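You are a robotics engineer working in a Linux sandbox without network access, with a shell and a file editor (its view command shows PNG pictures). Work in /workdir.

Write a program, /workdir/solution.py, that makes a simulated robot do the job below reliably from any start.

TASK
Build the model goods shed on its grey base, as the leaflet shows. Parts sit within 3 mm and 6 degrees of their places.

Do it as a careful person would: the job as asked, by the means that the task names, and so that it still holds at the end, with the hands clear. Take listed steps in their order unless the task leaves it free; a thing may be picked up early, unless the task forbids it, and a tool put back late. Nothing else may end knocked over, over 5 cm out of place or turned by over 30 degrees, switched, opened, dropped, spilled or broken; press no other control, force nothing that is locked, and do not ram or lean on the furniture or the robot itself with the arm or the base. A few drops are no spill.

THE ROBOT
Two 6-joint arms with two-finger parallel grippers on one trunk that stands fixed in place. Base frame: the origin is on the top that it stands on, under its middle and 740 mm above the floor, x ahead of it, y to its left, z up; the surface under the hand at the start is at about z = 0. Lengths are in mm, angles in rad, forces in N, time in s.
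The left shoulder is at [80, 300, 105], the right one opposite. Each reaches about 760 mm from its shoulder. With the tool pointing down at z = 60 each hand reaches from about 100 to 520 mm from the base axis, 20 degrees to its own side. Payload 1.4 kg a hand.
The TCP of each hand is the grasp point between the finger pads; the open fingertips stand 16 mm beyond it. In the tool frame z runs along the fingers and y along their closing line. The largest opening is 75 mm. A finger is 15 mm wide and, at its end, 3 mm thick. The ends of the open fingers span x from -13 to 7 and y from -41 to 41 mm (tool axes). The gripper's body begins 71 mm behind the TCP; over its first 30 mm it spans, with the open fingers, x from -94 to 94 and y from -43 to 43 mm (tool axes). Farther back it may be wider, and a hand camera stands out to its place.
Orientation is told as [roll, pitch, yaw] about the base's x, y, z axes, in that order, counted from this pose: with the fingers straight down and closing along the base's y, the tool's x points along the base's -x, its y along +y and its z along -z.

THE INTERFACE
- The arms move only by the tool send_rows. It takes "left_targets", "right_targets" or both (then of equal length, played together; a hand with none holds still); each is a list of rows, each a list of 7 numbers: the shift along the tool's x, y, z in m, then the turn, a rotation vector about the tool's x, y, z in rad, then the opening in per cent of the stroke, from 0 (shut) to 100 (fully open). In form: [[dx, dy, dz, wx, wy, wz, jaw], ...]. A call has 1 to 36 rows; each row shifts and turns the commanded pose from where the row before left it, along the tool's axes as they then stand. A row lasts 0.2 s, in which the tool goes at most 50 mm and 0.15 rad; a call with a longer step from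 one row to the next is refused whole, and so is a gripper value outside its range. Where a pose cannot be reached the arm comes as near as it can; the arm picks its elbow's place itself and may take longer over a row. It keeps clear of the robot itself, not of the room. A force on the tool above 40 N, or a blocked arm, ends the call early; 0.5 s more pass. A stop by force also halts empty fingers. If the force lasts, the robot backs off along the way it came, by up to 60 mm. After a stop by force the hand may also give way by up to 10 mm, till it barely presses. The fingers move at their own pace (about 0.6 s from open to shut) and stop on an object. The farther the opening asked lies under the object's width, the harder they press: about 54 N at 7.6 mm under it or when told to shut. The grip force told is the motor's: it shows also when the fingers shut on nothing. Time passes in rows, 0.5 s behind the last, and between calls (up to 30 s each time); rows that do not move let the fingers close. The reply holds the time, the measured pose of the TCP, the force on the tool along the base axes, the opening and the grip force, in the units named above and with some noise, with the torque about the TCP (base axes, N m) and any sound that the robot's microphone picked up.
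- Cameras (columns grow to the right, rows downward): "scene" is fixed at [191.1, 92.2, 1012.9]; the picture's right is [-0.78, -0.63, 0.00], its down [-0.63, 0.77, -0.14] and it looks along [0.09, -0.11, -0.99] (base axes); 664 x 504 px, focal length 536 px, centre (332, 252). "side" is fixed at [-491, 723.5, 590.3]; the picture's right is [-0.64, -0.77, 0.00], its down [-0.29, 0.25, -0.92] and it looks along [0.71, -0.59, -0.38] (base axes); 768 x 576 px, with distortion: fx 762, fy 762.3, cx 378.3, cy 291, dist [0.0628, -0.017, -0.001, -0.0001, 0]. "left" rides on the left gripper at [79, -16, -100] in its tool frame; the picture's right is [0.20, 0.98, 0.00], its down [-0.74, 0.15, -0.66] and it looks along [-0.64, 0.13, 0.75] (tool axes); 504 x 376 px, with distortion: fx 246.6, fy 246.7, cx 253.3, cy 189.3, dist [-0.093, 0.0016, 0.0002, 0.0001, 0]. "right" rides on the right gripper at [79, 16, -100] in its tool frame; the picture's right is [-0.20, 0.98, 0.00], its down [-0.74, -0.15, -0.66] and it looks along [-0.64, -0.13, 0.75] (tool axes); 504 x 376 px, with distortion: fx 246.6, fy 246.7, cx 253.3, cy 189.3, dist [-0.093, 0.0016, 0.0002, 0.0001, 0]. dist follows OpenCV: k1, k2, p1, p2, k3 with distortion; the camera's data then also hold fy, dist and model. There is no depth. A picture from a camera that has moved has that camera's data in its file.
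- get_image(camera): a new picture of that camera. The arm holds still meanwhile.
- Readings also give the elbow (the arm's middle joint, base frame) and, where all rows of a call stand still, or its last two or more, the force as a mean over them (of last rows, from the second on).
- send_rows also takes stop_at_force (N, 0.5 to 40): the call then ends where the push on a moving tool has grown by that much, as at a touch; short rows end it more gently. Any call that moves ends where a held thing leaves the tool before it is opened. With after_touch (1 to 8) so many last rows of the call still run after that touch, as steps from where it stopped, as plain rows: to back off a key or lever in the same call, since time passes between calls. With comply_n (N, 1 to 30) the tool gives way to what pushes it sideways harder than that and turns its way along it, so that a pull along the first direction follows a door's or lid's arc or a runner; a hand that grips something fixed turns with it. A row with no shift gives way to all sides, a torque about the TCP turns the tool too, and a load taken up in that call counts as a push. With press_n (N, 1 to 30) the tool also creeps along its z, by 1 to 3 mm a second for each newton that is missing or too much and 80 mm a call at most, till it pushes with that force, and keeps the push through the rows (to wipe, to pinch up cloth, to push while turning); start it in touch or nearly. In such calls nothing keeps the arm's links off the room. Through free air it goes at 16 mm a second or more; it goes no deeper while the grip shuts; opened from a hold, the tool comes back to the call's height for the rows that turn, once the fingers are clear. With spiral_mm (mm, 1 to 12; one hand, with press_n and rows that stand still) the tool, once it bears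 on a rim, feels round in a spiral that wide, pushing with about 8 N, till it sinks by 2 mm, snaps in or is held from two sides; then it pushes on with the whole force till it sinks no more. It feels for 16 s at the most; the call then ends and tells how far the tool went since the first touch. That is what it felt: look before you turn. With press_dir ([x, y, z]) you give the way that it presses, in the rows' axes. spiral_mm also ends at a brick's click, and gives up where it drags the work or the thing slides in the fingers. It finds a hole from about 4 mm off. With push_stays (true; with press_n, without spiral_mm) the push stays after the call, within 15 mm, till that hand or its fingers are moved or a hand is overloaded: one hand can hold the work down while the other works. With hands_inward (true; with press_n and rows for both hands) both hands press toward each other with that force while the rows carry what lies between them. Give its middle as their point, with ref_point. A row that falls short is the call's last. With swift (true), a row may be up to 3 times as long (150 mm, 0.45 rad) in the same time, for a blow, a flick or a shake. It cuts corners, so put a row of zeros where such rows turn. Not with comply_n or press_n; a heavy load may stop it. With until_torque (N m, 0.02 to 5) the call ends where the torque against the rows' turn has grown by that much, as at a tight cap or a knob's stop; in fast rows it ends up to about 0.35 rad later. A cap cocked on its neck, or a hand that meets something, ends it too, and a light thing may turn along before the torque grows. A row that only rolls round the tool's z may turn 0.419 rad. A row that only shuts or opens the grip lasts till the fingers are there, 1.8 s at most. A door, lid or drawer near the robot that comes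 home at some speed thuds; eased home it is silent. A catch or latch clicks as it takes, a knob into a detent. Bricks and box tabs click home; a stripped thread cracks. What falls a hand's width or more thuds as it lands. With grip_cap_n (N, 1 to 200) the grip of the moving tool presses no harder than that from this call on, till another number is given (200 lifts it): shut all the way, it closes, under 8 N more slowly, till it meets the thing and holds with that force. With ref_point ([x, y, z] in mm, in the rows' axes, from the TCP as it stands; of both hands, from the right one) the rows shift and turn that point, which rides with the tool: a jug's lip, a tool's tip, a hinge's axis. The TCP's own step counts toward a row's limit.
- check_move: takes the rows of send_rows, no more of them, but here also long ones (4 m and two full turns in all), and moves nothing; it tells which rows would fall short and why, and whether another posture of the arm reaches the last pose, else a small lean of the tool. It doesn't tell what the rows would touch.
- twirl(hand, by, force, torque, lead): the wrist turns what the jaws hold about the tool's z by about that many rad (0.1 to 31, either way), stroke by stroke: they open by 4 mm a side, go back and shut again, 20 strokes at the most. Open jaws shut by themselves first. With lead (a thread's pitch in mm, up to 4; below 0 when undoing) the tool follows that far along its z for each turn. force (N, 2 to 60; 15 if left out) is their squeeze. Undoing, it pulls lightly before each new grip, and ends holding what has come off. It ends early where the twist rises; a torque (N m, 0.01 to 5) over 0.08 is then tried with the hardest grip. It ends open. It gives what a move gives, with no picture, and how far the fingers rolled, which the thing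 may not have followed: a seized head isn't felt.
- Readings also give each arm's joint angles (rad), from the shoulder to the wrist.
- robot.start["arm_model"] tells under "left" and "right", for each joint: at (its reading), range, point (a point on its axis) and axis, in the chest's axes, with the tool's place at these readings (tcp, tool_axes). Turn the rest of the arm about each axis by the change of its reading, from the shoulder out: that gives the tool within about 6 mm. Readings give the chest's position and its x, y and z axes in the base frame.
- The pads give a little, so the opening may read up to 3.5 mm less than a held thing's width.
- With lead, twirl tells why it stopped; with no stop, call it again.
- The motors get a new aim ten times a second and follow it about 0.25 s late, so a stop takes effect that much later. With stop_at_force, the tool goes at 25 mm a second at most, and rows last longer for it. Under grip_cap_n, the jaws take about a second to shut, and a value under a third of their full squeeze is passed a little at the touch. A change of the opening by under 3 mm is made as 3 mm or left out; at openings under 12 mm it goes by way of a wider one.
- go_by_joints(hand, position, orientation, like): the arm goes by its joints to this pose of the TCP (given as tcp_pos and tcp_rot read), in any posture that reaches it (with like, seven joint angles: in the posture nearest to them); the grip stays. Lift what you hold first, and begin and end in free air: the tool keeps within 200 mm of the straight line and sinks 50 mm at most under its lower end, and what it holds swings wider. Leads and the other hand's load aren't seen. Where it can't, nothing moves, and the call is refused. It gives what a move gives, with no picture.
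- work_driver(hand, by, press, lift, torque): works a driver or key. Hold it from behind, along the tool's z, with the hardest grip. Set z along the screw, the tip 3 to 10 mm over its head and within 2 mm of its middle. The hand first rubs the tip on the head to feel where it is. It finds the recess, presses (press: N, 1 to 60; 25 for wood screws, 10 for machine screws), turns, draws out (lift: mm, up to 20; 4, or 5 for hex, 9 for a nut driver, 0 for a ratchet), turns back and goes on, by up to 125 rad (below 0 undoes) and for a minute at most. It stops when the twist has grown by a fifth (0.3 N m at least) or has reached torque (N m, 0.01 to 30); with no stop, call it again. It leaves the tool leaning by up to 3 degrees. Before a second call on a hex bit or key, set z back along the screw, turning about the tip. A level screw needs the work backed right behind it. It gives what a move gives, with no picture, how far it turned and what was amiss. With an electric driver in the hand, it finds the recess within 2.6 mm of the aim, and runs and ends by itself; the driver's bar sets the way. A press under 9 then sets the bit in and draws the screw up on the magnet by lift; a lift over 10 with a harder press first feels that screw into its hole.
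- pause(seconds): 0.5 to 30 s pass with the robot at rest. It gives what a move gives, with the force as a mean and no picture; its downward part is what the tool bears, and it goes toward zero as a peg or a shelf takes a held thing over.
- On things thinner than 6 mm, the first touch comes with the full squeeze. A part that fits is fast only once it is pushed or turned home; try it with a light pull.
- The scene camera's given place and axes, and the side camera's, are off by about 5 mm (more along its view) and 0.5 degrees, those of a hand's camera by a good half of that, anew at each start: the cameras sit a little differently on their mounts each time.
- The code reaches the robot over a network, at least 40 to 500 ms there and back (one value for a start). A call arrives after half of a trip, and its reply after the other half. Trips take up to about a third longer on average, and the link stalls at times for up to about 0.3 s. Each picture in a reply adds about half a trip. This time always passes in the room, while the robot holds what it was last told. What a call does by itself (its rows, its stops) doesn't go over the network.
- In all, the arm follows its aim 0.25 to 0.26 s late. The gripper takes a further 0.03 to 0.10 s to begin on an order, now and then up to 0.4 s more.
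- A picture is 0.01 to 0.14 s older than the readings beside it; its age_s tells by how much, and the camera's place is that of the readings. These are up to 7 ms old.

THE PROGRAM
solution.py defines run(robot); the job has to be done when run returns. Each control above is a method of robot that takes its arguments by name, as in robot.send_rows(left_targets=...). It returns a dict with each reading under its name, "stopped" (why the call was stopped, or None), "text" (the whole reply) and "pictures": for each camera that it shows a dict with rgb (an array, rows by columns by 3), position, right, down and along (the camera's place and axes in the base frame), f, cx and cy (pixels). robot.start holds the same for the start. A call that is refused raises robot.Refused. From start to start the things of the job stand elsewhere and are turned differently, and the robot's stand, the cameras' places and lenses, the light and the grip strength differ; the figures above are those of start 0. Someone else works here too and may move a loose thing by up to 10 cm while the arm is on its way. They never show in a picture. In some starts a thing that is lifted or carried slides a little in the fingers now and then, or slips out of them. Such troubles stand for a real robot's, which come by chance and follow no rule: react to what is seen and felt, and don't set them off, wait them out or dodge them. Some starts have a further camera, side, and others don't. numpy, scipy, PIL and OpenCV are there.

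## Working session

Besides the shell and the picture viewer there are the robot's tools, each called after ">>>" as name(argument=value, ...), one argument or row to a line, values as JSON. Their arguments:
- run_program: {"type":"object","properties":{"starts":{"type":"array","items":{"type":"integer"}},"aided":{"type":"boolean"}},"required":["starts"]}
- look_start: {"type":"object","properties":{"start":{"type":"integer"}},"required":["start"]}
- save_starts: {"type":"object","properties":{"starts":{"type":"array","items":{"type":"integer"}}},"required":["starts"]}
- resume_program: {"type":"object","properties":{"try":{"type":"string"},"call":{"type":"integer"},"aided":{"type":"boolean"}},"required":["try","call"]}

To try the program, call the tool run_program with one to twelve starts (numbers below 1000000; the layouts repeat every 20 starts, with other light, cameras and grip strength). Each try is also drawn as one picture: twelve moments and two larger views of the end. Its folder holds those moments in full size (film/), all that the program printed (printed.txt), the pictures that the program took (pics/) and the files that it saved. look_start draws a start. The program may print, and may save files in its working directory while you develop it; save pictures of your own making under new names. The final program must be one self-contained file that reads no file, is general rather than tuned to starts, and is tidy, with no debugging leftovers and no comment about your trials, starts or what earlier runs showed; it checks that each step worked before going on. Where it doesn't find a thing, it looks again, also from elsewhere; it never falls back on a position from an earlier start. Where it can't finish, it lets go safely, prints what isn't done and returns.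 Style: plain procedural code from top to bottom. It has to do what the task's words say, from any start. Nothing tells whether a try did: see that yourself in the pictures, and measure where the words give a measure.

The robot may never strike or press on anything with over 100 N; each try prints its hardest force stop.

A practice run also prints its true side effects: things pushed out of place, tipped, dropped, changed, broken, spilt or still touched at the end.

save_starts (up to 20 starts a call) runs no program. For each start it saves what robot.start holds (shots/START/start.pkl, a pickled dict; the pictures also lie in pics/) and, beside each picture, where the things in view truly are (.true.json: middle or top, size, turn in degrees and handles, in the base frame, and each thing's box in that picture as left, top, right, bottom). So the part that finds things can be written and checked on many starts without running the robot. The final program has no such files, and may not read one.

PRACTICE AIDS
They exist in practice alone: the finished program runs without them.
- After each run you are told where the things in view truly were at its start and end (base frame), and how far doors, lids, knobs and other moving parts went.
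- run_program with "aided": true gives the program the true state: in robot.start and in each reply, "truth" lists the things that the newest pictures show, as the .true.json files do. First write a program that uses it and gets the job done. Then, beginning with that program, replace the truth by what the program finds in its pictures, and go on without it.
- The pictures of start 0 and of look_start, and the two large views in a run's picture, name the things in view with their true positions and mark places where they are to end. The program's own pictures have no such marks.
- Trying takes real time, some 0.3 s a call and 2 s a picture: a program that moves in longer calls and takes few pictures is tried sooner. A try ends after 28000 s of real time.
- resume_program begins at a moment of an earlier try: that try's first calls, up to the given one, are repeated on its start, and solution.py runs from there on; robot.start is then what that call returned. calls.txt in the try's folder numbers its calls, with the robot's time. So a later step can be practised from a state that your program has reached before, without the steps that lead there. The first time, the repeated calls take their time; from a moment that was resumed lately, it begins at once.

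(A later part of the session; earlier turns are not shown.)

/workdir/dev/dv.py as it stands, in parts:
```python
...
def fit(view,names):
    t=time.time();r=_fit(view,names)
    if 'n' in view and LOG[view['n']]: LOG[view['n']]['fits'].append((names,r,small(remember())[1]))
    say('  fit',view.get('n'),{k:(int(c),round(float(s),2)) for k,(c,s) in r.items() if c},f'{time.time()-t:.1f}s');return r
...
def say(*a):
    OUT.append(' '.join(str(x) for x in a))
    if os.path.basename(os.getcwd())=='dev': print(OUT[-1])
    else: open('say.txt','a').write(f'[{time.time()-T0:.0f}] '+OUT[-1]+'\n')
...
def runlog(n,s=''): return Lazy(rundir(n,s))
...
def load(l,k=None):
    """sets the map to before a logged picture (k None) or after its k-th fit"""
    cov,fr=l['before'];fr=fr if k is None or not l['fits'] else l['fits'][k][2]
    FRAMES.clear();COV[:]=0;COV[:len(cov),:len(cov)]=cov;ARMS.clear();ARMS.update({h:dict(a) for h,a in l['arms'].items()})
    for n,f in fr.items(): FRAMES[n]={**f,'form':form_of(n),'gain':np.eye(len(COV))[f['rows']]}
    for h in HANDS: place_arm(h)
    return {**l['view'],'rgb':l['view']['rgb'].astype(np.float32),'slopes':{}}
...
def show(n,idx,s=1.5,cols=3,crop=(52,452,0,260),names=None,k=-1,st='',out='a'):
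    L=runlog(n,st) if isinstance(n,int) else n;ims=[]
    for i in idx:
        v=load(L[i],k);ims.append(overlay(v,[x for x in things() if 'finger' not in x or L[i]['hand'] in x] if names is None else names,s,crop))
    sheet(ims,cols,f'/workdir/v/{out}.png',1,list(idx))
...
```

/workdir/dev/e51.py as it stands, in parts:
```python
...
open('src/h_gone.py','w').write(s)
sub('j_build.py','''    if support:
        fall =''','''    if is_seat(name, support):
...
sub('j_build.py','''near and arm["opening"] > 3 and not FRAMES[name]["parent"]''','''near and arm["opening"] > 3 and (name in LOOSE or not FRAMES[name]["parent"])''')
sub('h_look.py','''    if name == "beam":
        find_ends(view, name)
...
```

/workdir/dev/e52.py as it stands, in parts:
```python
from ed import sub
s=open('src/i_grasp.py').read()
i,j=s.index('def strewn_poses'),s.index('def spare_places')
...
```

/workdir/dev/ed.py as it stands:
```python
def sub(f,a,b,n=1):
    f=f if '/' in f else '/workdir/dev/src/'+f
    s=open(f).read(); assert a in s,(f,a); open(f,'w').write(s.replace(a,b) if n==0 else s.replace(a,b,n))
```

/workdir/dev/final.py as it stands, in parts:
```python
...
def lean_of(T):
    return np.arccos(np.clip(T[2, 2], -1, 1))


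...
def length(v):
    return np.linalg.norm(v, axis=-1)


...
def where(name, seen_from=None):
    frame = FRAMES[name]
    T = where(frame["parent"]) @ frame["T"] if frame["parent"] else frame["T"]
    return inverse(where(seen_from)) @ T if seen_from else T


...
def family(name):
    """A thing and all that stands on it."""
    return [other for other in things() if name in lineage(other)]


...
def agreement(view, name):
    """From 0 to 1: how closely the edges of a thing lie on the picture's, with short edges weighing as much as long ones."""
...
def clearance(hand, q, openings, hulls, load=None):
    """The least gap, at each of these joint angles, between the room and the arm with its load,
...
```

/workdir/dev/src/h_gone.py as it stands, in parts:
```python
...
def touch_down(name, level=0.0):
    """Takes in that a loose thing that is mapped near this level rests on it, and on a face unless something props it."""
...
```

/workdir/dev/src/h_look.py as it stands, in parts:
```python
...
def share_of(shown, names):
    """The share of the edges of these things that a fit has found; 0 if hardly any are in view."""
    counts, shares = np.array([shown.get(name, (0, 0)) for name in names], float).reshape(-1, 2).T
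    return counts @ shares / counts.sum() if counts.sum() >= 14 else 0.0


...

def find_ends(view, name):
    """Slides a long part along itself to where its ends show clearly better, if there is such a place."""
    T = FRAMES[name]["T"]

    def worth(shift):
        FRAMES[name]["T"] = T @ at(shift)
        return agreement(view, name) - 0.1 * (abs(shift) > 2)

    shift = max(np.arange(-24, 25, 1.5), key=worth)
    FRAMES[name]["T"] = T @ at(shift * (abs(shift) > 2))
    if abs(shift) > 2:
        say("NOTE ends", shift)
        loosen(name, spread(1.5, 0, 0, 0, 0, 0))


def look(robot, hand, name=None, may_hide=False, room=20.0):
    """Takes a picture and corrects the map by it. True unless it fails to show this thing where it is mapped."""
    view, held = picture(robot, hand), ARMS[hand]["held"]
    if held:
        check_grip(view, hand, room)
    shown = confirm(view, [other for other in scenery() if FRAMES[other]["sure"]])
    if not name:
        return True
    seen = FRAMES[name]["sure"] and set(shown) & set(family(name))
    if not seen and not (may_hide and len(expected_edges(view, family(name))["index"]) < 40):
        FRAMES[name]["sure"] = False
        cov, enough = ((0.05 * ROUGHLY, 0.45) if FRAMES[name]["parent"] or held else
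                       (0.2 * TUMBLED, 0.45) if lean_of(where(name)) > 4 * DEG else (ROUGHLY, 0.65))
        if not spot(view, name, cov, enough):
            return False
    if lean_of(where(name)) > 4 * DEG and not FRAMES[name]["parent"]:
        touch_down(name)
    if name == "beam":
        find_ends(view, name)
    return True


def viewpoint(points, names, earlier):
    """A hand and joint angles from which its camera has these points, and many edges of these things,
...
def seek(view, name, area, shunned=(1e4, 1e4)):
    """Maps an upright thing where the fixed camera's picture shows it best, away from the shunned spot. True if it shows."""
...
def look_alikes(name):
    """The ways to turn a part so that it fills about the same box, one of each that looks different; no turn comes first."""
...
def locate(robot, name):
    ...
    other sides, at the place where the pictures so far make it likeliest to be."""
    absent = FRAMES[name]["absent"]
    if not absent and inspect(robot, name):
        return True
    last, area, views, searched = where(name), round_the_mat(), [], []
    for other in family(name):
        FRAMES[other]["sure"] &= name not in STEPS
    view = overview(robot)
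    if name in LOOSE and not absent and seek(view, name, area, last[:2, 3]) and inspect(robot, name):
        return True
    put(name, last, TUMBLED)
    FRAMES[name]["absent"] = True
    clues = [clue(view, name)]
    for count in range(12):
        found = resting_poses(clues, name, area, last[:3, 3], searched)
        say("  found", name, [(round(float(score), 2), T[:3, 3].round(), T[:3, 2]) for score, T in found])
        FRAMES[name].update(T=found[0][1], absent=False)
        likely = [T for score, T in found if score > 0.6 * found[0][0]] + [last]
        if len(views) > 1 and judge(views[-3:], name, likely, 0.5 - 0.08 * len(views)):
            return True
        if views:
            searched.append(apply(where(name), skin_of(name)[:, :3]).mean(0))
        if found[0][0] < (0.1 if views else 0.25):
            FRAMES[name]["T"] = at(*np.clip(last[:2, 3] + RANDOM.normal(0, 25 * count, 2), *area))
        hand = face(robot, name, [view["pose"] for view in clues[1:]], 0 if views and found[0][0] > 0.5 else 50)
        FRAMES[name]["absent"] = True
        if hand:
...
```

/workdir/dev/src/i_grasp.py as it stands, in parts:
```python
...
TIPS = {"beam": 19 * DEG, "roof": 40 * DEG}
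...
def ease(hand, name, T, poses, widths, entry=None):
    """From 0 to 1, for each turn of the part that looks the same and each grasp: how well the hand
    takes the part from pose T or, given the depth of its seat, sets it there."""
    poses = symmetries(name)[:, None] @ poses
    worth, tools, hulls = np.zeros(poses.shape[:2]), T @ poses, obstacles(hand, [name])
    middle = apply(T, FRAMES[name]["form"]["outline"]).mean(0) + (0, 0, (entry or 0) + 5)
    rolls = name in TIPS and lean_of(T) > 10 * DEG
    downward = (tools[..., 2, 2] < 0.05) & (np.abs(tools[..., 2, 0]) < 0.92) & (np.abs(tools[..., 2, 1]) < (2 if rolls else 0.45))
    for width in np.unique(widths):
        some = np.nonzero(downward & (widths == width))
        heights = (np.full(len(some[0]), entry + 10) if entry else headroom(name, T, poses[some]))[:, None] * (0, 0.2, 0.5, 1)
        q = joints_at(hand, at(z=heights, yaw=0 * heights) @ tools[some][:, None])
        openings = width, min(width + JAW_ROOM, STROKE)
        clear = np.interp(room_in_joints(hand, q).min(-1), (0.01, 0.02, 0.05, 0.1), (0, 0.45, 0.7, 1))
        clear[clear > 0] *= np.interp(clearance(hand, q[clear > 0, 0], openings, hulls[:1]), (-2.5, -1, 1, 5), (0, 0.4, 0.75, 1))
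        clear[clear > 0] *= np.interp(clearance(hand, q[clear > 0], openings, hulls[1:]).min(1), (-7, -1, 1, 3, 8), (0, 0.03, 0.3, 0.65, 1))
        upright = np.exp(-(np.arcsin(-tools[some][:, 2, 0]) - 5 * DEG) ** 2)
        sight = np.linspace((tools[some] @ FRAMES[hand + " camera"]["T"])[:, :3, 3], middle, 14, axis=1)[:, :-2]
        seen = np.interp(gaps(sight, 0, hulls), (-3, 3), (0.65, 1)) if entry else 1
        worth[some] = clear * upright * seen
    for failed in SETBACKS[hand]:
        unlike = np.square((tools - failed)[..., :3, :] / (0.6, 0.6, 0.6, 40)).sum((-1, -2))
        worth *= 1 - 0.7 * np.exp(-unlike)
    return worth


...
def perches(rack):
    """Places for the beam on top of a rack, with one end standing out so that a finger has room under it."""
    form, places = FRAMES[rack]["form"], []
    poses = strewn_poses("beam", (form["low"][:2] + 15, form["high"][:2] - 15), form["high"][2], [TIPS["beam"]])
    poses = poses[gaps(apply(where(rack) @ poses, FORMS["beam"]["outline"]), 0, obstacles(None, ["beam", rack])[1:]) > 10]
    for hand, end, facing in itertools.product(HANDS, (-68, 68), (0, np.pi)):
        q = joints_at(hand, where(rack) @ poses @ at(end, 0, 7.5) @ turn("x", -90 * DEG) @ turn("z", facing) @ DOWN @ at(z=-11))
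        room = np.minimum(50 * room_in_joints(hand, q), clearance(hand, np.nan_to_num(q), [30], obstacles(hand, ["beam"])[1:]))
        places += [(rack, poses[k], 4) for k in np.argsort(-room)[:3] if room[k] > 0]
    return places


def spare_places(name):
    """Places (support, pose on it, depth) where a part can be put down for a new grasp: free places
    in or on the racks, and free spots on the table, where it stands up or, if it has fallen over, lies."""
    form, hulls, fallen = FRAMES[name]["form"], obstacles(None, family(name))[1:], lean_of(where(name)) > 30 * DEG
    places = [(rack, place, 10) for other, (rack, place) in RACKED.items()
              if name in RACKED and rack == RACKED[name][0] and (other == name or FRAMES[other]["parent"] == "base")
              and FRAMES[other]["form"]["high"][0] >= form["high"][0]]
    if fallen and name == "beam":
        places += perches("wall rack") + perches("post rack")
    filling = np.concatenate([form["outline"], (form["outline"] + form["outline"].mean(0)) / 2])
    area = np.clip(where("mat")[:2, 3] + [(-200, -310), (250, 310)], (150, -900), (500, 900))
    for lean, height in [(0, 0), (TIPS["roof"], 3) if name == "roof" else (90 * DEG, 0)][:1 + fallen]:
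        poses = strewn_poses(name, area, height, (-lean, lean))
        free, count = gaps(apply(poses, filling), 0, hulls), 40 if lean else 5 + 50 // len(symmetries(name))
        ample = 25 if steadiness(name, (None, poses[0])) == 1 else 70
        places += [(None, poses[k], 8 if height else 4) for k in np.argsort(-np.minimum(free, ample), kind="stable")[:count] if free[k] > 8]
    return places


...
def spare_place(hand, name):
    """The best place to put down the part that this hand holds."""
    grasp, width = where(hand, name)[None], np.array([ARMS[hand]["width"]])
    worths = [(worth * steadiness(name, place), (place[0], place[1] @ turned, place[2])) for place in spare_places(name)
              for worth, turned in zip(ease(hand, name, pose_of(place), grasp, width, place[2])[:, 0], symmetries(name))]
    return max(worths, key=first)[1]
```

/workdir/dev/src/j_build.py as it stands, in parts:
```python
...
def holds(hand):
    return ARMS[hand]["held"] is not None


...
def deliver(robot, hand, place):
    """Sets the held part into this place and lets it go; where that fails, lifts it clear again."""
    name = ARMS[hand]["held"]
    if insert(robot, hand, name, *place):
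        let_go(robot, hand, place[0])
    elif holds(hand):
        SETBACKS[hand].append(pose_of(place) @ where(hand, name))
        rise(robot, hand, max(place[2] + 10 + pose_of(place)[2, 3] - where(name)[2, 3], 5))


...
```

View /workdir/v/a.png

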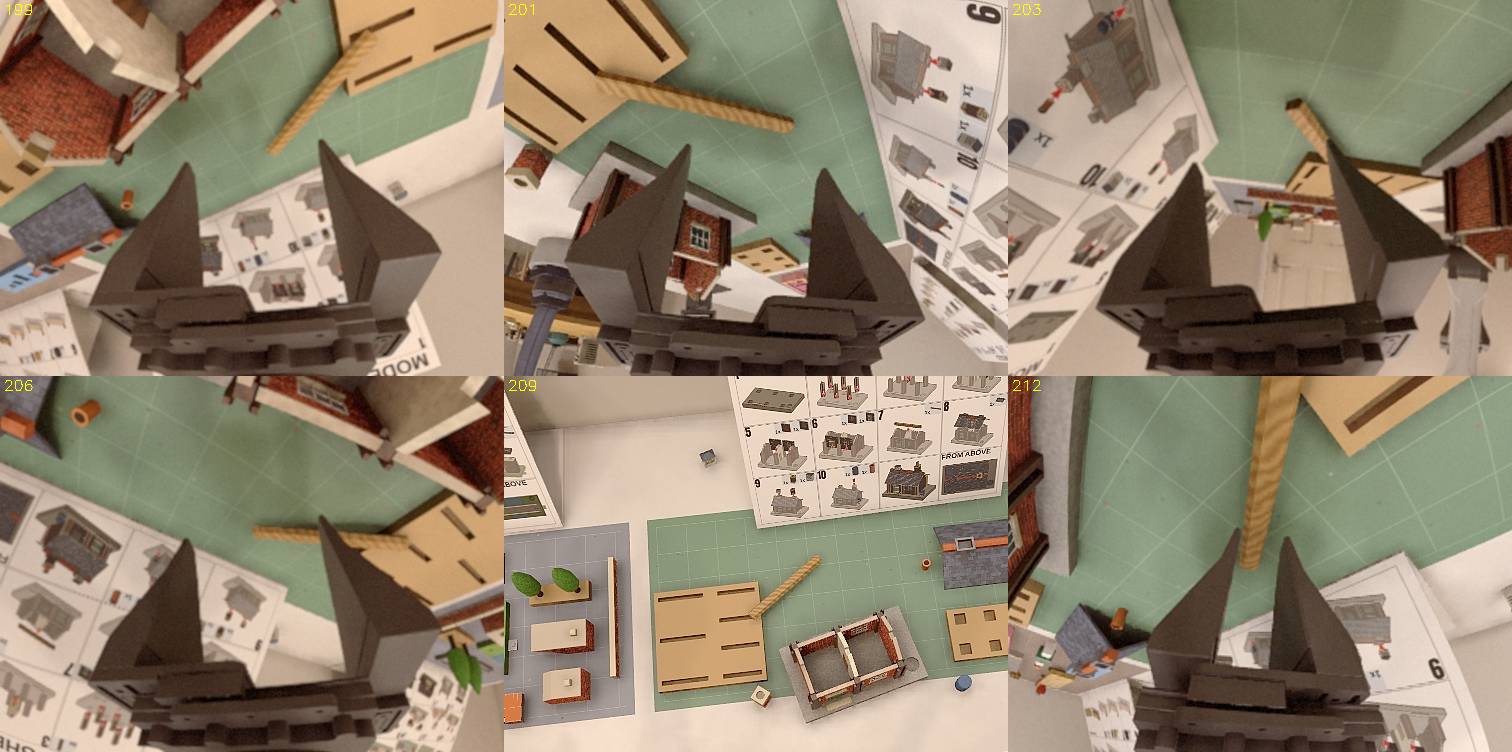

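```bash
cd /workdir/dev; OMP_NUM_THREADS=1 python - <<'EOF' 2>&1 | tail -20
from dv import *
L=runlog(48,'23007');prev={}
import inspect as I
print(I.getsource(pics)[:400])
for i in range(150,len(L)):
    l=L[i]
    try: load(l,-1)
    except Exception as e: continue
    for n in ('base','roof'):
        p=where(n)[:2,3]
        if n in prev and length(p-prev[n])>3: print(i,round(l.get('t',0)),n,prev[n].round(),p.round())
        prev[n]=p
EOF
```

```text
def pics(n,st,t0,t1):
    import re
    return sorted({int(m[2]) for l in open(rundir(n,st)+'/say.txt') if (m:=re.match(r'\[(\d+)\]   fit (\d+)',l)) and t0<=int(m[1])<=t1})

303 0 base [257.   5.] [249.  37.]
304 0 base [249.  37.] [252.  18.]
321 0 base [252.  20.] [253.  17.]
321 0 roof [ 417. -243.] [ 424. -243.]
```

```bash
cd /workdir; grep -n -e ' fit 30[0-4] ' runs/048_start23007/say.txt | cut -c1-24 | awk '{print $1,$3}' | uniq | tr '\n' ' '; echo; awk -F'[][]' '$2>=3139 && $2<=3340' runs/048_start23007/say.txt | grep -e ' way ' -e carry -e STEP -e 'NOTE [^s]' -e 'rise cut' -e 'take' -e ' opening' -e 'pass_through.*False' | sed 's/  */ /g' | cut -c1-100 | head -24; cd dev;  OMP_NUM_THREADS=1 python -c "
from dv import *
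show(48,[300,301,302,303],1,2,(0,504,0,376),names=['base'],st='23007')"
```

```text
4000:[2655] 300 4001:[2655] 300 4002:[2655] 300 4003:[2655] 300 4004:[2655] 300 4005:[2655] 300 4007:[2655] 300 4012:[2666] 301 4013:[2666] 301 4014:[2667] 301 4027:[2685] 302 4028:[2685] 302 4029:[2685] 302 4030:[2685] 302 4039:[2693] 303 4040:[2694] 303 4041:[2694] 303 4042:[2695] 303 4043:[2695] 303 4044:[2696] 303 4045:[2696] 303 4046:[2697] 303 4056:[2703] 304 4057:[2703] 304 4058:[2703] 304 
[3139] STEP beam right 0.07 tilt 8 lean 0 [-68. 13.5 7.5] 15 0.39 wall rack [ 53.6 -50.41 15.33] 19
[3147] way None [36. 23.] -0.0 0
[3154] take right beam -> False 15.2s
[3155] way None [23. 51.] -0.3 0
[3191] STEP beam right 0.03 tilt -2 lean 0 [-44.34 13.29 7.5 ] 15 0.4 wall rack [56.41 56.36 15.33] 
[3202] way None [51. 23.] -0.1 0
[3212] opening 13.9 15
[3215] take right beam -> True 24.0s
[3216] carry beam [53. 24.] -0.5 47
[3227] NOTE unseen or blocked beam 1
[3229] NOTE aside beam
[3231] carry beam [ 6. -13.] -1.0 128
[3271] rise cut -22 0 3 -28.2
[3281] NOTE unseen or blocked beam 2
[3289] NOTE aside beam
[3293] carry beam [ -7. -37.] 6.9 212
[3299] carry beam [ -8. -37.] 5.3 328
[3304] carry beam [ -8. -37.] 5.9 249
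[3304] pass_through right -> False 14.5s
[3308] NOTE aside beam
[3310] carry beam [ -6. -21.] -0.6 168
[3327] rise cut -31 0 4 -29.4
[3332] NOTE unseen or blocked beam 2
[3334] NOTE aside beam
```

View /workdir/v/a.png

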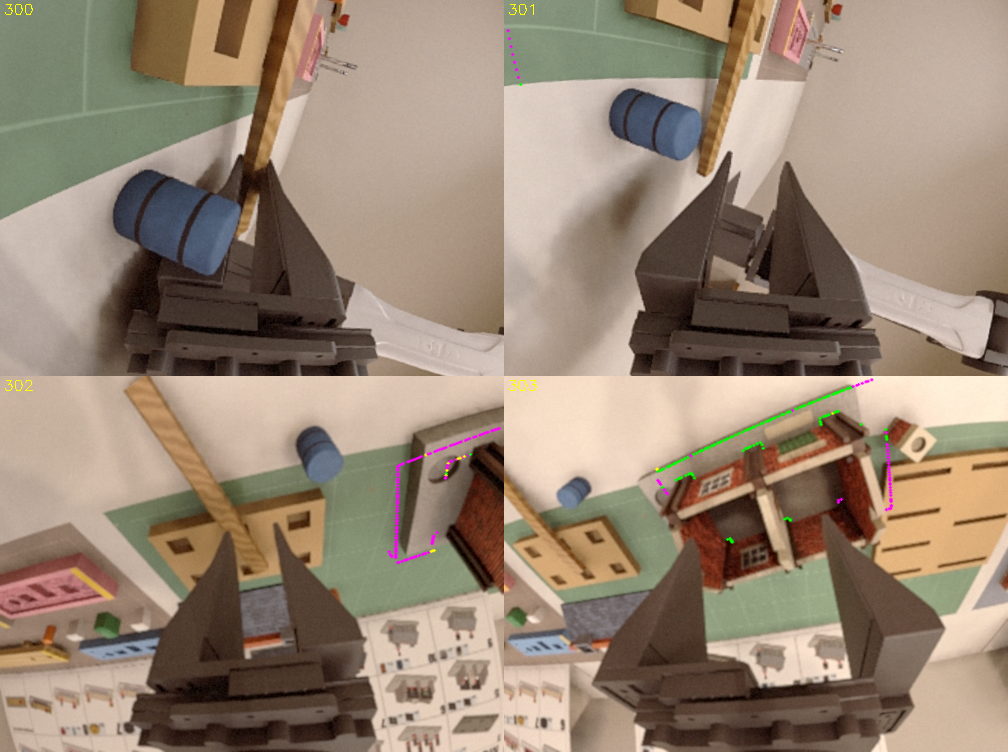

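```bash
cd /workdir/dev; cat > e53.py <<'EOF'
from ed import sub
sub('i_grasp.py','''        clear[clear > 0] *= np.interp(clearance(hand, q[clear > 0], openings, hulls[1:]).min(1), (-7, -1, 1, 3, 8), (0, 0.03, 0.3, 0.65, 1))
''','''        room = clearance(hand, q[clear > 0], openings, hulls[1:]).min(1) - 9 * rolled[some][clear > 0]
        clear[clear > 0] *= np.interp(room, (-7, -1, 1, 3, 8), (0, 0.03, 0.3, 0.65, 1))
''')
sub('i_grasp.py','''    rolls = name in TIPS and lean_of(T) > 10 * DEG
    downward = (tools[..., 2, 2] < 0.05) & (np.abs(tools[..., 2, 0]) < 0.92) & (np.abs(tools[..., 2, 1]) < (2 if rolls else 0.45))
''','''    rolled = np.abs(tools[..., 2, 1]) > 0.45
    downward = (tools[..., 2, 2] < 0.05) & (np.abs(tools[..., 2, 0]) < 0.92) & (~rolled | (name in TIPS and lean_of(T) > 10 * DEG))
''')
sub('i_grasp.py','''if room[k] > 0]''','''if room[k] > 9]''')
sub('i_grasp.py','''np.minimum(50 * room_in_joints''','''np.minimum(200 * room_in_joints''')
sub('i_grasp.py','''lean_of(where(name)) > 30 * DEG
    places = [(rack''','''lean_of(where(name)) > 12 * DEG
    places = [(rack''')
sub('i_grasp.py','''    """The best place to put down the part that this hand holds."""''','''    """The best place to put down the part that this hand holds; None if the hand has room at none."""''')
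sub('i_grasp.py','''    return max(worths, key=first)[1]''','''    return max([(0.005, None), *worths], key=first)[1]''')
sub('j_build.py','''        if holds(hand):
            say("NOTE aside", ARMS[hand]["held"])
            deliver(robot, hand, spare_place(hand, ARMS[hand]["held"]))
''','''        place = holds(hand) and spare_place(hand, ARMS[hand]["held"])
        if place:
            say("NOTE aside", ARMS[hand]["held"])
            deliver(robot, hand, place)
''')
sub('h_look.py','''def find_ends(view, name):''','''def find_ends(views, name):''')
sub('h_look.py','''        return agreement(view, name) - 0.1 * (abs(shift) > 2)

    shift = max(np.arange(-24, 25, 1.5), key=worth)
''','''        near, match = abs(shift) < 2, np.mean([agreement(view, name) for view in views])
        return max(match, 0.3) if near else match - 0.1

    shift = max(np.arange(-36, 37, 1.5), key=worth)
''')
sub('h_look.py','''        find_ends(view, name)
''','''        find_ends([view], name)
''')
sub('h_look.py','''        touch_down(name)
        shares, T = [share_of(fit(view, family(name)), family(name)) for view in 2 * views][len(views):], where(name)
''','''        touch_down(name)
        for view in views[::-1]:
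            fit(view, family(name))
        if name == "beam":
            find_ends(views, name)
        shares, T = [share_of(fit(view, family(name)), family(name)) for view in views], where(name)
''')
sub('h_look.py','''    if name in LOOSE and not absent and seek(''','''    if name in LOOSE and not absent and lean_of(last) < 6 * DEG and seek(''')
sub('h_look.py','''> 0.6 * found[0][0]] + [last]
''','''> 0.6 * found[0][0]] + [*last @ look_alikes(name)][:1 if absent else None]
''')
EOF
PYTHONPATH=. python e53.py; grep -v TRUTH /workdir/runs/048_start23007/say.txt | grep -c "NOTE ends"; cat t85.sh; FROM=47 OMP_NUM_THREADS=1 timeout 500 python t85.py 2>&1 | cut -c1-110 | awk 'NR%4==1' | head -30
```

```text
5
export OMP_NUM_THREADS=1; rm -f /tmp/j_*; A=(); B=(); i=0; for k in "$@"; do if ((i++%2)); then A+=($k); else B+=($k); fi; done
python t85.py ${A[@]} > /tmp/a.txt 2>&1 & python t85.py ${B[@]} > /tmp/b.txt 2>&1; wait
cat /tmp/a.txt /tmp/b.txt | sed 's/  */ /g' | cut -c1-200
python -c "
import glob,cv2
from camu import sheet
f=sorted(glob.glob('/tmp/j_*'));sheet([cv2.imread(x)[...,::-1].copy() for x in f],8,'/workdir/v/a.png',1,[x[7:9] for x in f])"
[(0, (47, '23000', 865, 922, 'beam', True)), (1, (47, '23000', 1039, 1098, 'beam', True)), (2, (47, '23000', 1
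```

>>> run_program(
  starts=[23025,23003,23014,23018],
  aided=true,
)

```text
start 23025: the program ran to its end; ended at 2518 s after 756 calls; force stops 0; side effects: none; picture: runs/049_start23025/film.png
truly, at the start (base frame, mm): goods shed base middle [322.0, -41.0, 10.0], turned -160.0 degrees; grooved timber post middle [260.0, -227.0, 41.0], turned -90.0 degrees; grooved timber post middle [260.0, -275.0, 41.0], turned -90.0 degrees; grooved timber post middle [260.0, -323.0, 41.0], turned -90.0 degrees; grooved timber post middle [310.0, -227.0, 41.0], turned -90.0 degrees; grooved timber post middle [310.0, -275.0, 41.0], turned -90.0 degrees; grooved timber post middle [310.0, -323.0, 41.0], turned -90.0 degrees; door panel middle [261.0, 127.0, 35.0], turned -90.0 degrees; window panel middle [307.0, 127.0, 35.0], turned -90.0 degrees; window panel middle [353.0, 127.0, 35.0], turned -90.0 degrees; plain brick panel middle [399.0, 127.0, 35.0], turned -90.0 degrees; plastered partition middle [261.0, 217.0, 50.0], turned -90.0 degrees; brick gable middle [330.0, 217.0, 50.0], turned -90.0 degrees; brick gable middle [400.0, 217.0, 50.0], turned -90.0 degrees; ridge beam middle [547.0, 249.0, 8.0], turned 23.0 degrees; slate roof middle [431.0, -304.0, 26.0], turned -90.0 degrees
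truly, at the end (base frame, mm): goods shed base middle [322.0, -41.0, 10.0], turned -160.0 degrees; grooved timber post middle [345.0, -75.0, 42.0], turned -161.0 degrees; grooved timber post middle [254.0, -23.0, 42.0], turned -70.0 degrees; grooved timber post middle [281.0, -98.0, 42.0], turned -70.0 degrees; grooved timber post middle [382.0, 23.0, 42.0], turned 20.0 degrees; grooved timber post middle [409.0, -52.0, 42.0], turned 110.0 degrees; grooved timber post middle [318.0, 0.0, 42.0], turned -70.0 degrees; door panel middle [350.0, 12.0, 49.0], turned -161.0 degrees; window panel middle [312.0, -87.0, 49.0], turned -160.0 degrees; window panel middle [286.0, -11.0, 49.0], turned 20.0 degrees; plain brick panel middle [378.0, -64.0, 49.0], turned 20.0 degrees; plastered partition middle [331.0, -38.0, 64.0], turned -70.0 degrees; brick gable middle [395.0, -15.0, 64.0], turned -70.0 degrees; brick gable middle [267.0, -60.0, 64.0], turned -71.0 degrees; ridge beam middle [528.0, 220.0, 6.0], turned 24.0 degrees; slate roof middle [431.0, -304.0, 26.0], turned -90.0 degrees
trial 0 False

start 23003: the program ran to its end; ended at 5429 s after 1692 calls; force stops 0; side effects: none; picture: runs/049_start23003/film.png
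truly, at the start (base frame, mm): goods shed base middle [248.0, -43.0, 10.0], turned -112.0 degrees; grooved timber post middle [260.0, -227.0, 41.0], turned -90.0 degrees; grooved timber post middle [260.0, -275.0, 41.0], turned -90.0 degrees; grooved timber post middle [260.0, -323.0, 41.0], turned -90.0 degrees; grooved timber post middle [310.0, -227.0, 41.0], turned -90.0 degrees; grooved timber post middle [310.0, -275.0, 41.0], turned -90.0 degrees; grooved timber post middle [310.0, -323.0, 41.0], turned -90.0 degrees; door panel middle [261.0, 127.0, 35.0], turned -90.0 degrees; window panel middle [307.0, 127.0, 35.0], turned -90.0 degrees; window panel middle [353.0, 127.0, 35.0], turned -90.0 degrees; plain brick panel middle [399.0, 127.0, 35.0], turned -90.0 degrees; plastered partition middle [261.0, 217.0, 50.0], turned -90.0 degrees; brick gable middle [330.0, 217.0, 50.0], turned -90.0 degrees; brick gable middle [400.0, 217.0, 50.0], turned -90.0 degrees; ridge beam middle [566.0, 231.0, 8.0], turned -169.0 degrees; slate roof middle [411.0, -306.0, 26.0], turned -104.0 degrees
truly, at the end (base frame, mm): goods shed base middle [248.0, -43.0, 10.0], turned -112.0 degrees; grooved timber post middle [288.0, -48.0, 42.0], turned 69.0 degrees; grooved timber post middle [189.0, -82.0, 42.0], turned 68.0 degrees; grooved timber post middle [263.0, -111.0, 42.0], turned 158.0 degrees; grooved timber post middle [239.0, 45.0, 42.0], turned -22.0 degrees; grooved timber post middle [313.0, 15.0, 42.0], turned 68.0 degrees; grooved timber post middle [214.0, -18.0, 42.0], turned -22.0 degrees; door panel middle [227.0, 14.0, 49.0], turned -112.0 degrees; window panel middle [276.0, -80.0, 49.0], turned -112.0 degrees; window panel middle [201.0, -49.0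, 49.0], turned -112.0 degrees; plain brick panel middle [301.0, -15.0, 49.0], turned -112.0 degrees; plastered partition middle [251.0, -33.0, 64.0], turned -22.0 degrees; brick gable middle [277.0, 30.0, 64.0], turned 158.0 degrees; brick gable middle [226.0, -96.0, 64.0], turned -22.0 degrees; ridge beam middle [272.0, 227.0, 19.0], turned 173.0 degrees; slate roof middle [442.0, -270.0, 26.0], turned -105.0 degrees
trial 0 True
trial 1 True
trial 2 False

start 23014: the program ran to its end; ended at 2541 s after 894 calls; force stops 0; side effects: none; picture: runs/049_start23014/film.png
truly, at the start (base frame, mm): goods shed base middle [334.0, -56.0, 10.0], turned -105.0 degrees; grooved timber post middle [210.0, -227.0, 41.0], turned -90.0 degrees; grooved timber post middle [210.0, -275.0, 41.0], turned -90.0 degrees; grooved timber post middle [210.0, -323.0, 41.0], turned -90.0 degrees; grooved timber post middle [260.0, -227.0, 41.0], turned -90.0 degrees; grooved timber post middle [260.0, -275.0, 41.0], turned -90.0 degrees; grooved timber post middle [260.0, -323.0, 41.0], turned -90.0 degrees; door panel middle [211.0, 127.0, 35.0], turned -90.0 degrees; window panel middle [257.0, 127.0, 35.0], turned -90.0 degrees; window panel middle [303.0, 127.0, 35.0], turned -90.0 degrees; plain brick panel middle [349.0, 127.0, 35.0], turned -90.0 degrees; plastered partition middle [211.0, 217.0, 50.0], turned -90.0 degrees; brick gable middle [280.0, 217.0, 50.0], turned -90.0 degrees; brick gable middle [350.0, 217.0, 50.0], turned -90.0 degrees; ridge beam middle [400.0, 159.0, 8.0], turned 77.0 degrees; slate roof middle [409.0, -312.0, 26.0], turned -91.0 degrees
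truly, at the end (base frame, mm): goods shed base middle [334.0, -56.0, 10.0], turned -105.0 degrees; grooved timber post middle [376.0, -57.0, 42.0], turned -15.0 degrees; grooved timber post middle [281.0, -102.0, 42.0], turned -105.0 degrees; grooved timber post middle [358.0, -123.0, 42.0], turned 75.0 degrees; grooved timber post middle [316.0, 30.0, 42.0], turned -105.0 degrees; grooved timber post middle [394.0, 9.0, 42.0], turned 165.0 degrees; grooved timber post middle [298.0, -36.0, 42.0], turned 165.0 degrees; door panel middle [307.0, -3.0, 49.0], turned -105.0 degrees; window panel middle [367.0, -90.0, 49.0], turned -105.0 degrees; window panel middle [290.0, -68.0, 49.0], turned -105.0 degrees; plain brick panel middle [384.0, -24.0, 49.0], turned -105.0 degrees; plastered partition middle [338.0, -47.0, 64.0], turned -15.0 degrees; brick gable middle [356.0, 19.0, 64.0], turned 165.0 degrees; brick gable middle [320.0, -112.0, 64.0], turned 165.0 degrees; ridge beam middle [338.0, -46.0, 106.0], turned 75.0 degrees; slate roof middle [409.0, -312.0, 26.0], turned -91.0 degrees
trial 0 True
trial 1 True
trial 2 True

start 23018: the program ran to its end; ended at 2117 s after 715 calls; force stops 0; side effects: none; picture: runs/049_start23018/film.png
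truly, at the start (base frame, mm): goods shed base middle [341.0, -64.0, 10.0], turned 94.0 degrees; grooved timber post middle [260.0, -227.0, 41.0], turned -90.0 degrees; grooved timber post middle [260.0, -275.0, 41.0], turned -90.0 degrees; grooved timber post middle [260.0, -323.0, 41.0], turned -90.0 degrees; grooved timber post middle [310.0, -227.0, 41.0], turned -90.0 degrees; grooved timber post middle [310.0, -275.0, 41.0], turned -90.0 degrees; grooved timber post middle [310.0, -323.0, 41.0], turned -90.0 degrees; door panel middle [261.0, 127.0, 35.0], turned -90.0 degrees; window panel middle [307.0, 127.0, 35.0], turned -90.0 degrees; window panel middle [353.0, 127.0, 35.0], turned -90.0 degrees; plain brick panel middle [399.0, 127.0, 35.0], turned -90.0 degrees; plastered partition middle [261.0, 217.0, 50.0], turned -90.0 degrees; brick gable middle [330.0, 217.0, 50.0], turned -90.0 degrees; brick gable middle [400.0, 217.0, 50.0], turned -90.0 degrees; ridge beam middle [172.0, 119.0, 8.0], turned -76.0 degrees; slate roof middle [423.0, -284.0, 26.0], turned 7.0 degrees
truly, at the end (base frame, mm): goods shed base middle [341.0, -65.0, 10.0], turned 94.0 degrees; grooved timber post middle [302.0, -78.0, 42.0], turned -86.0 degrees; grooved timber post middle [377.0, -3.0, 42.0], turned -176.0 degrees; grooved timber post middle [297.0, -10.0, 42.0], turned 5.0 degrees; grooved timber post middle [387.0, -139.0, 42.0], turned -175.0 degrees; grooved timber post middle [307.0, -146.0, 42.0], turned -176.0 degrees; grooved timber post middle [382.0, -71.0, 42.0], turned 96.0 degrees; door panel middle [385.0, -106.0, 49.0], turned -85.0 degrees; window panel middle [300.0, -43.0, 49.0], turned -86.0 degrees; window panel middle [379.0, -37.0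, 49.0], turned -86.0 degrees; plain brick panel middle [305.0, -112.0, 49.0], turned -86.0 degrees; plastered partition middle [342.0, -74.0, 64.0], turned 4.0 degrees; brick gable middle [347.0, -143.0, 64.0], turned 4.0 degrees; brick gable middle [337.0, -6.0, 64.0], turned 5.0 degrees; ridge beam middle [342.0, -73.0, 106.0], turned -86.0 degrees; slate roof middle [423.0, -284.0, 26.0], turned 7.0 degrees
trial 0 True
trial 1 True
trial 2 True
```

```bash
cd /workdir; g(){ awk -v n=$2 '/DROP TEST/{f++} f>=n' runs/$1/say.txt | grep -e STEP -e 'NOTE [^se]' -e ' opening' -e DRAG -e 'locate' -e 'TAPS' | grep -v 'DRAG.*None' | sed 's/  */ /g; s/\] \[[^]]*\]$/]/; s/array//' | cut -c1-84; }; g 049_start23025 1 | head -24; grep TRUTH runs/049_start23025/say.txt | tail -2; echo; g 049_start23003 3 | tail -22; grep TRUTH runs/049_start23003/say.txt | tail -1
```

```text
[819] NOTE DROP TEST beam 7
[822] NOTE dropped beam [525.82 241.39 141.36] test
[910] locate beam -> True 84.9s
[910] STEP beam left 0.34 tilt 30 lean 0 [23.75 -0. 19.19] 10 0.6 base [-10. 0. 98.]
[1139] locate beam -> True 214.4s
[1139] STEP beam left 0.17 tilt 18 lean 0 [28.62 -0. 20.19] 10 0.56 base [-10. 0. 98
[1164] locate beam -> True 9.3s
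[1164] STEP beam right 0.26 tilt 29 lean 0 [38.75 -0. 19.19] 10 0.57 base [-10. 0. 9
[1196] opening 0.0 10
[1472] locate beam -> True 273.7s
[1474] STEP beam left 0.0 tilt 0 lean 0 [-68. 0. -2.] 10 0.55 base [-10. 0. 98.] 0
[1612] locate beam -> True 138.1s
[1612] STEP beam left 0.28 tilt 30 lean 0 [35.25 0. 19.19] 10 0.55 base [-10. 0. 98.
[1636] opening 12.6 10
[1638] NOTE refuted beam
[1697] locate beam -> True 59.0s
[1699] STEP beam left 0.0 tilt 0 lean 0 [-68. 0. -2.] 10 0.55 base [-10. 0. 98.] 0
[1718] locate beam -> True 19.5s
[1720] STEP beam left 0.0 tilt 0 lean 0 [-68. 0. -2.] 10 0.55 base [-10. 0. 98.] 0
[1732] locate beam -> True 11.2s
[1734] STEP beam left 0.0 tilt 0 lean 0 [-68. 0. -2.] 10 0.55 base [-10. 0. 98.] 0
[1746] locate beam -> True 11.4s
[1748] STEP beam left 0.0 tilt 0 lean 0 [-68. 0. -2.] 10 0.55 base [-10. 0. 98.] 0
[1760] locate beam -> True 11.6s
[2287]   TRUTH [528.0, 220.0, 6.0] 24.0 145 off [ 3. -0. -0.] 0 lean 90
[2293]   TRUTH [528.0, 220.0, 6.0] 24.0 145 off [ 3. -0. -0.] 0 lean 90

[4018] NOTE dropped beam [248.6 243. 48.9] stopped in row 6 (left hand): the held th
[4067] locate beam -> True 48.9s
[4067] STEP beam left 0.28 tilt 9 lean 0 [-43.65 0. 16.86] 10 0.62 base [-10. 0. 98.
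[4084] opening 14.0 10
[4086] NOTE refuted beam
[4237] locate beam -> True 151.2s
[4245] STEP beam right 0.06 tilt 1 lean 0 [44.34 0. 20.79] 10 0.49 None [373.38 -90.
[4284] locate beam -> True 7.5s
[4290] STEP beam left 0.05 tilt 1 lean 1 [44. 0. 18.83] 10 0.55 base [-10. 0. 98.] 0
[4315] opening 26.2 10
[4324] locate beam -> True 6.0s
[4330] DRAG beam 0.08 0.3 ('left', ([-56.57, -56.57, 0. ]))
[4492] locate beam -> True 145.9s
[4513] STEP beam left 0.0 tilt -20 lean 0 [-63.38 -12.69 7.5 ] 15 0.36 None [364.74 
[4549] opening 14.0 15
[4573] TAPS beam 1
[4598] STEP beam right 0.0 tilt 30 lean 0 [-74.75 -11.69 7.5 ] 15 0.38 wall rack [-5
[4636] opening 13.8 15
[4671] TAPS beam 2
[4694] locate beam -> True 17.1s
[4694] STEP beam left 0.17 tilt -20 lean 0 [46.62 0. 20.19] 10 0.49 base [-10. 0. 98
[4700] NOTE TRIAL 2 False
[4700]   TRUTH [272.0, 227.0, 19.0] 173.0 84 off [-16. -10.   3.] 1 lean 1
```

```bash
cd /workdir; ls dev; ls dev/src; wc -l dev/src/*; cat dev/mk.py
```

```text
__pycache__
a.txt
b.txt
build.sh
bundle.py
camu.py
core.py
diag.py
dv.py
e1.py
e2.py
e3.py
e31.py
e32.py
e33.py
e34.py
e35.py
e36.py
e37.py
e38.py
e4.py
e40.py
e41.py
e42.py
e43.py
e44.py
e5.py
e50.py
e51.py
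e52.py
e53.py
e6.py
e7.py
e8.py
ed.py
ed1.py
expl.py
f.sh
films.py
final.py
final_045.py
fitshape.py
g9.pkl
g9b.pkl
g9c.pkl
kin.py
lab.py
layouts.pkl
main_beam.py
main_beam2.py
main_chk.py
main_cold.py
main_dev.py
main_drop.py
mk.py
old
par.json
par2.json
plan.py
plan2.py
plan3.py
reg.pkl
res.py
resid.py
s9.pkl
sca.pkl
scb.pkl
selfc.pkl
shp.py
slide.py
sm.sh
src
src_030
src_031
src_032
src_037
src_041
src_042
src_044
t1.py
t10.py
t11.py
t12.py
t13.py
t14.py
t15.py
t16.py
t17.py
t18.py
t19.py
t2.py
t20.py
t21.py
t3.py
t30.py
t31.py
t32.py
t33.py
t34.py
t35.py
t36.py
t37.py
t4.py
t40.py
t41.py
t42.py
t43.py
t44.py
t45.py
t5.py
t50.py
t51.py
t52.py
t53.py
t54.py
t55.py
t56.py
t57.py
t58.py
t59.py
t6.py
t60.py
t61.py
t62.py
t63.py
t64.py
t65.py
t66.py
t67.py
t68.py
t69.py
t7.py
t70.py
t8.py
t80.py
t81.py
t82.py
t83.py
t84.py
t85.py
t85.sh
t86.py
t87.py
t88.py
t89.py
t9.py
t90.py
t91.py
t92.py
t93.py
t94.py
t95.py
trail.pkl
a_math.py
b_shapes.py
c_parts.py
d_map.py
e_vision.py
f_arms.py
g_plan.py
h_find.py
h_gone.py
h_look.py
i_grasp.py
j_build.py
k_run.py
    85 dev/src/a_math.py
   135 dev/src/b_shapes.py
   117 dev/src/c_parts.py
   103 dev/src/d_map.py
   273 dev/src/e_vision.py
   216 dev/src/f_arms.py
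   170 dev/src/g_plan.py
   110 dev/src/h_find.py
   130 dev/src/h_gone.py
   344 dev/src/h_look.py
   211 dev/src/i_grasp.py
   329 dev/src/j_build.py
    16 dev/src/k_run.py
  2239 total
"""strips the dev lines from src and writes final.py"""
import glob,re
out=[]
for f in sorted(glob.glob('/workdir/dev/src/[a-z]_*.py')):
    for l in open(f).read().splitlines():
        if re.search(r'\bsay\(|\bcheckpoint\(|# dev$',l): continue
        out.append(l)
s='\n'.join(out)+'\n';compile(s,'final','exec');open('/workdir/dev/final.py','w').write(s);print(len(out),'lines')
```

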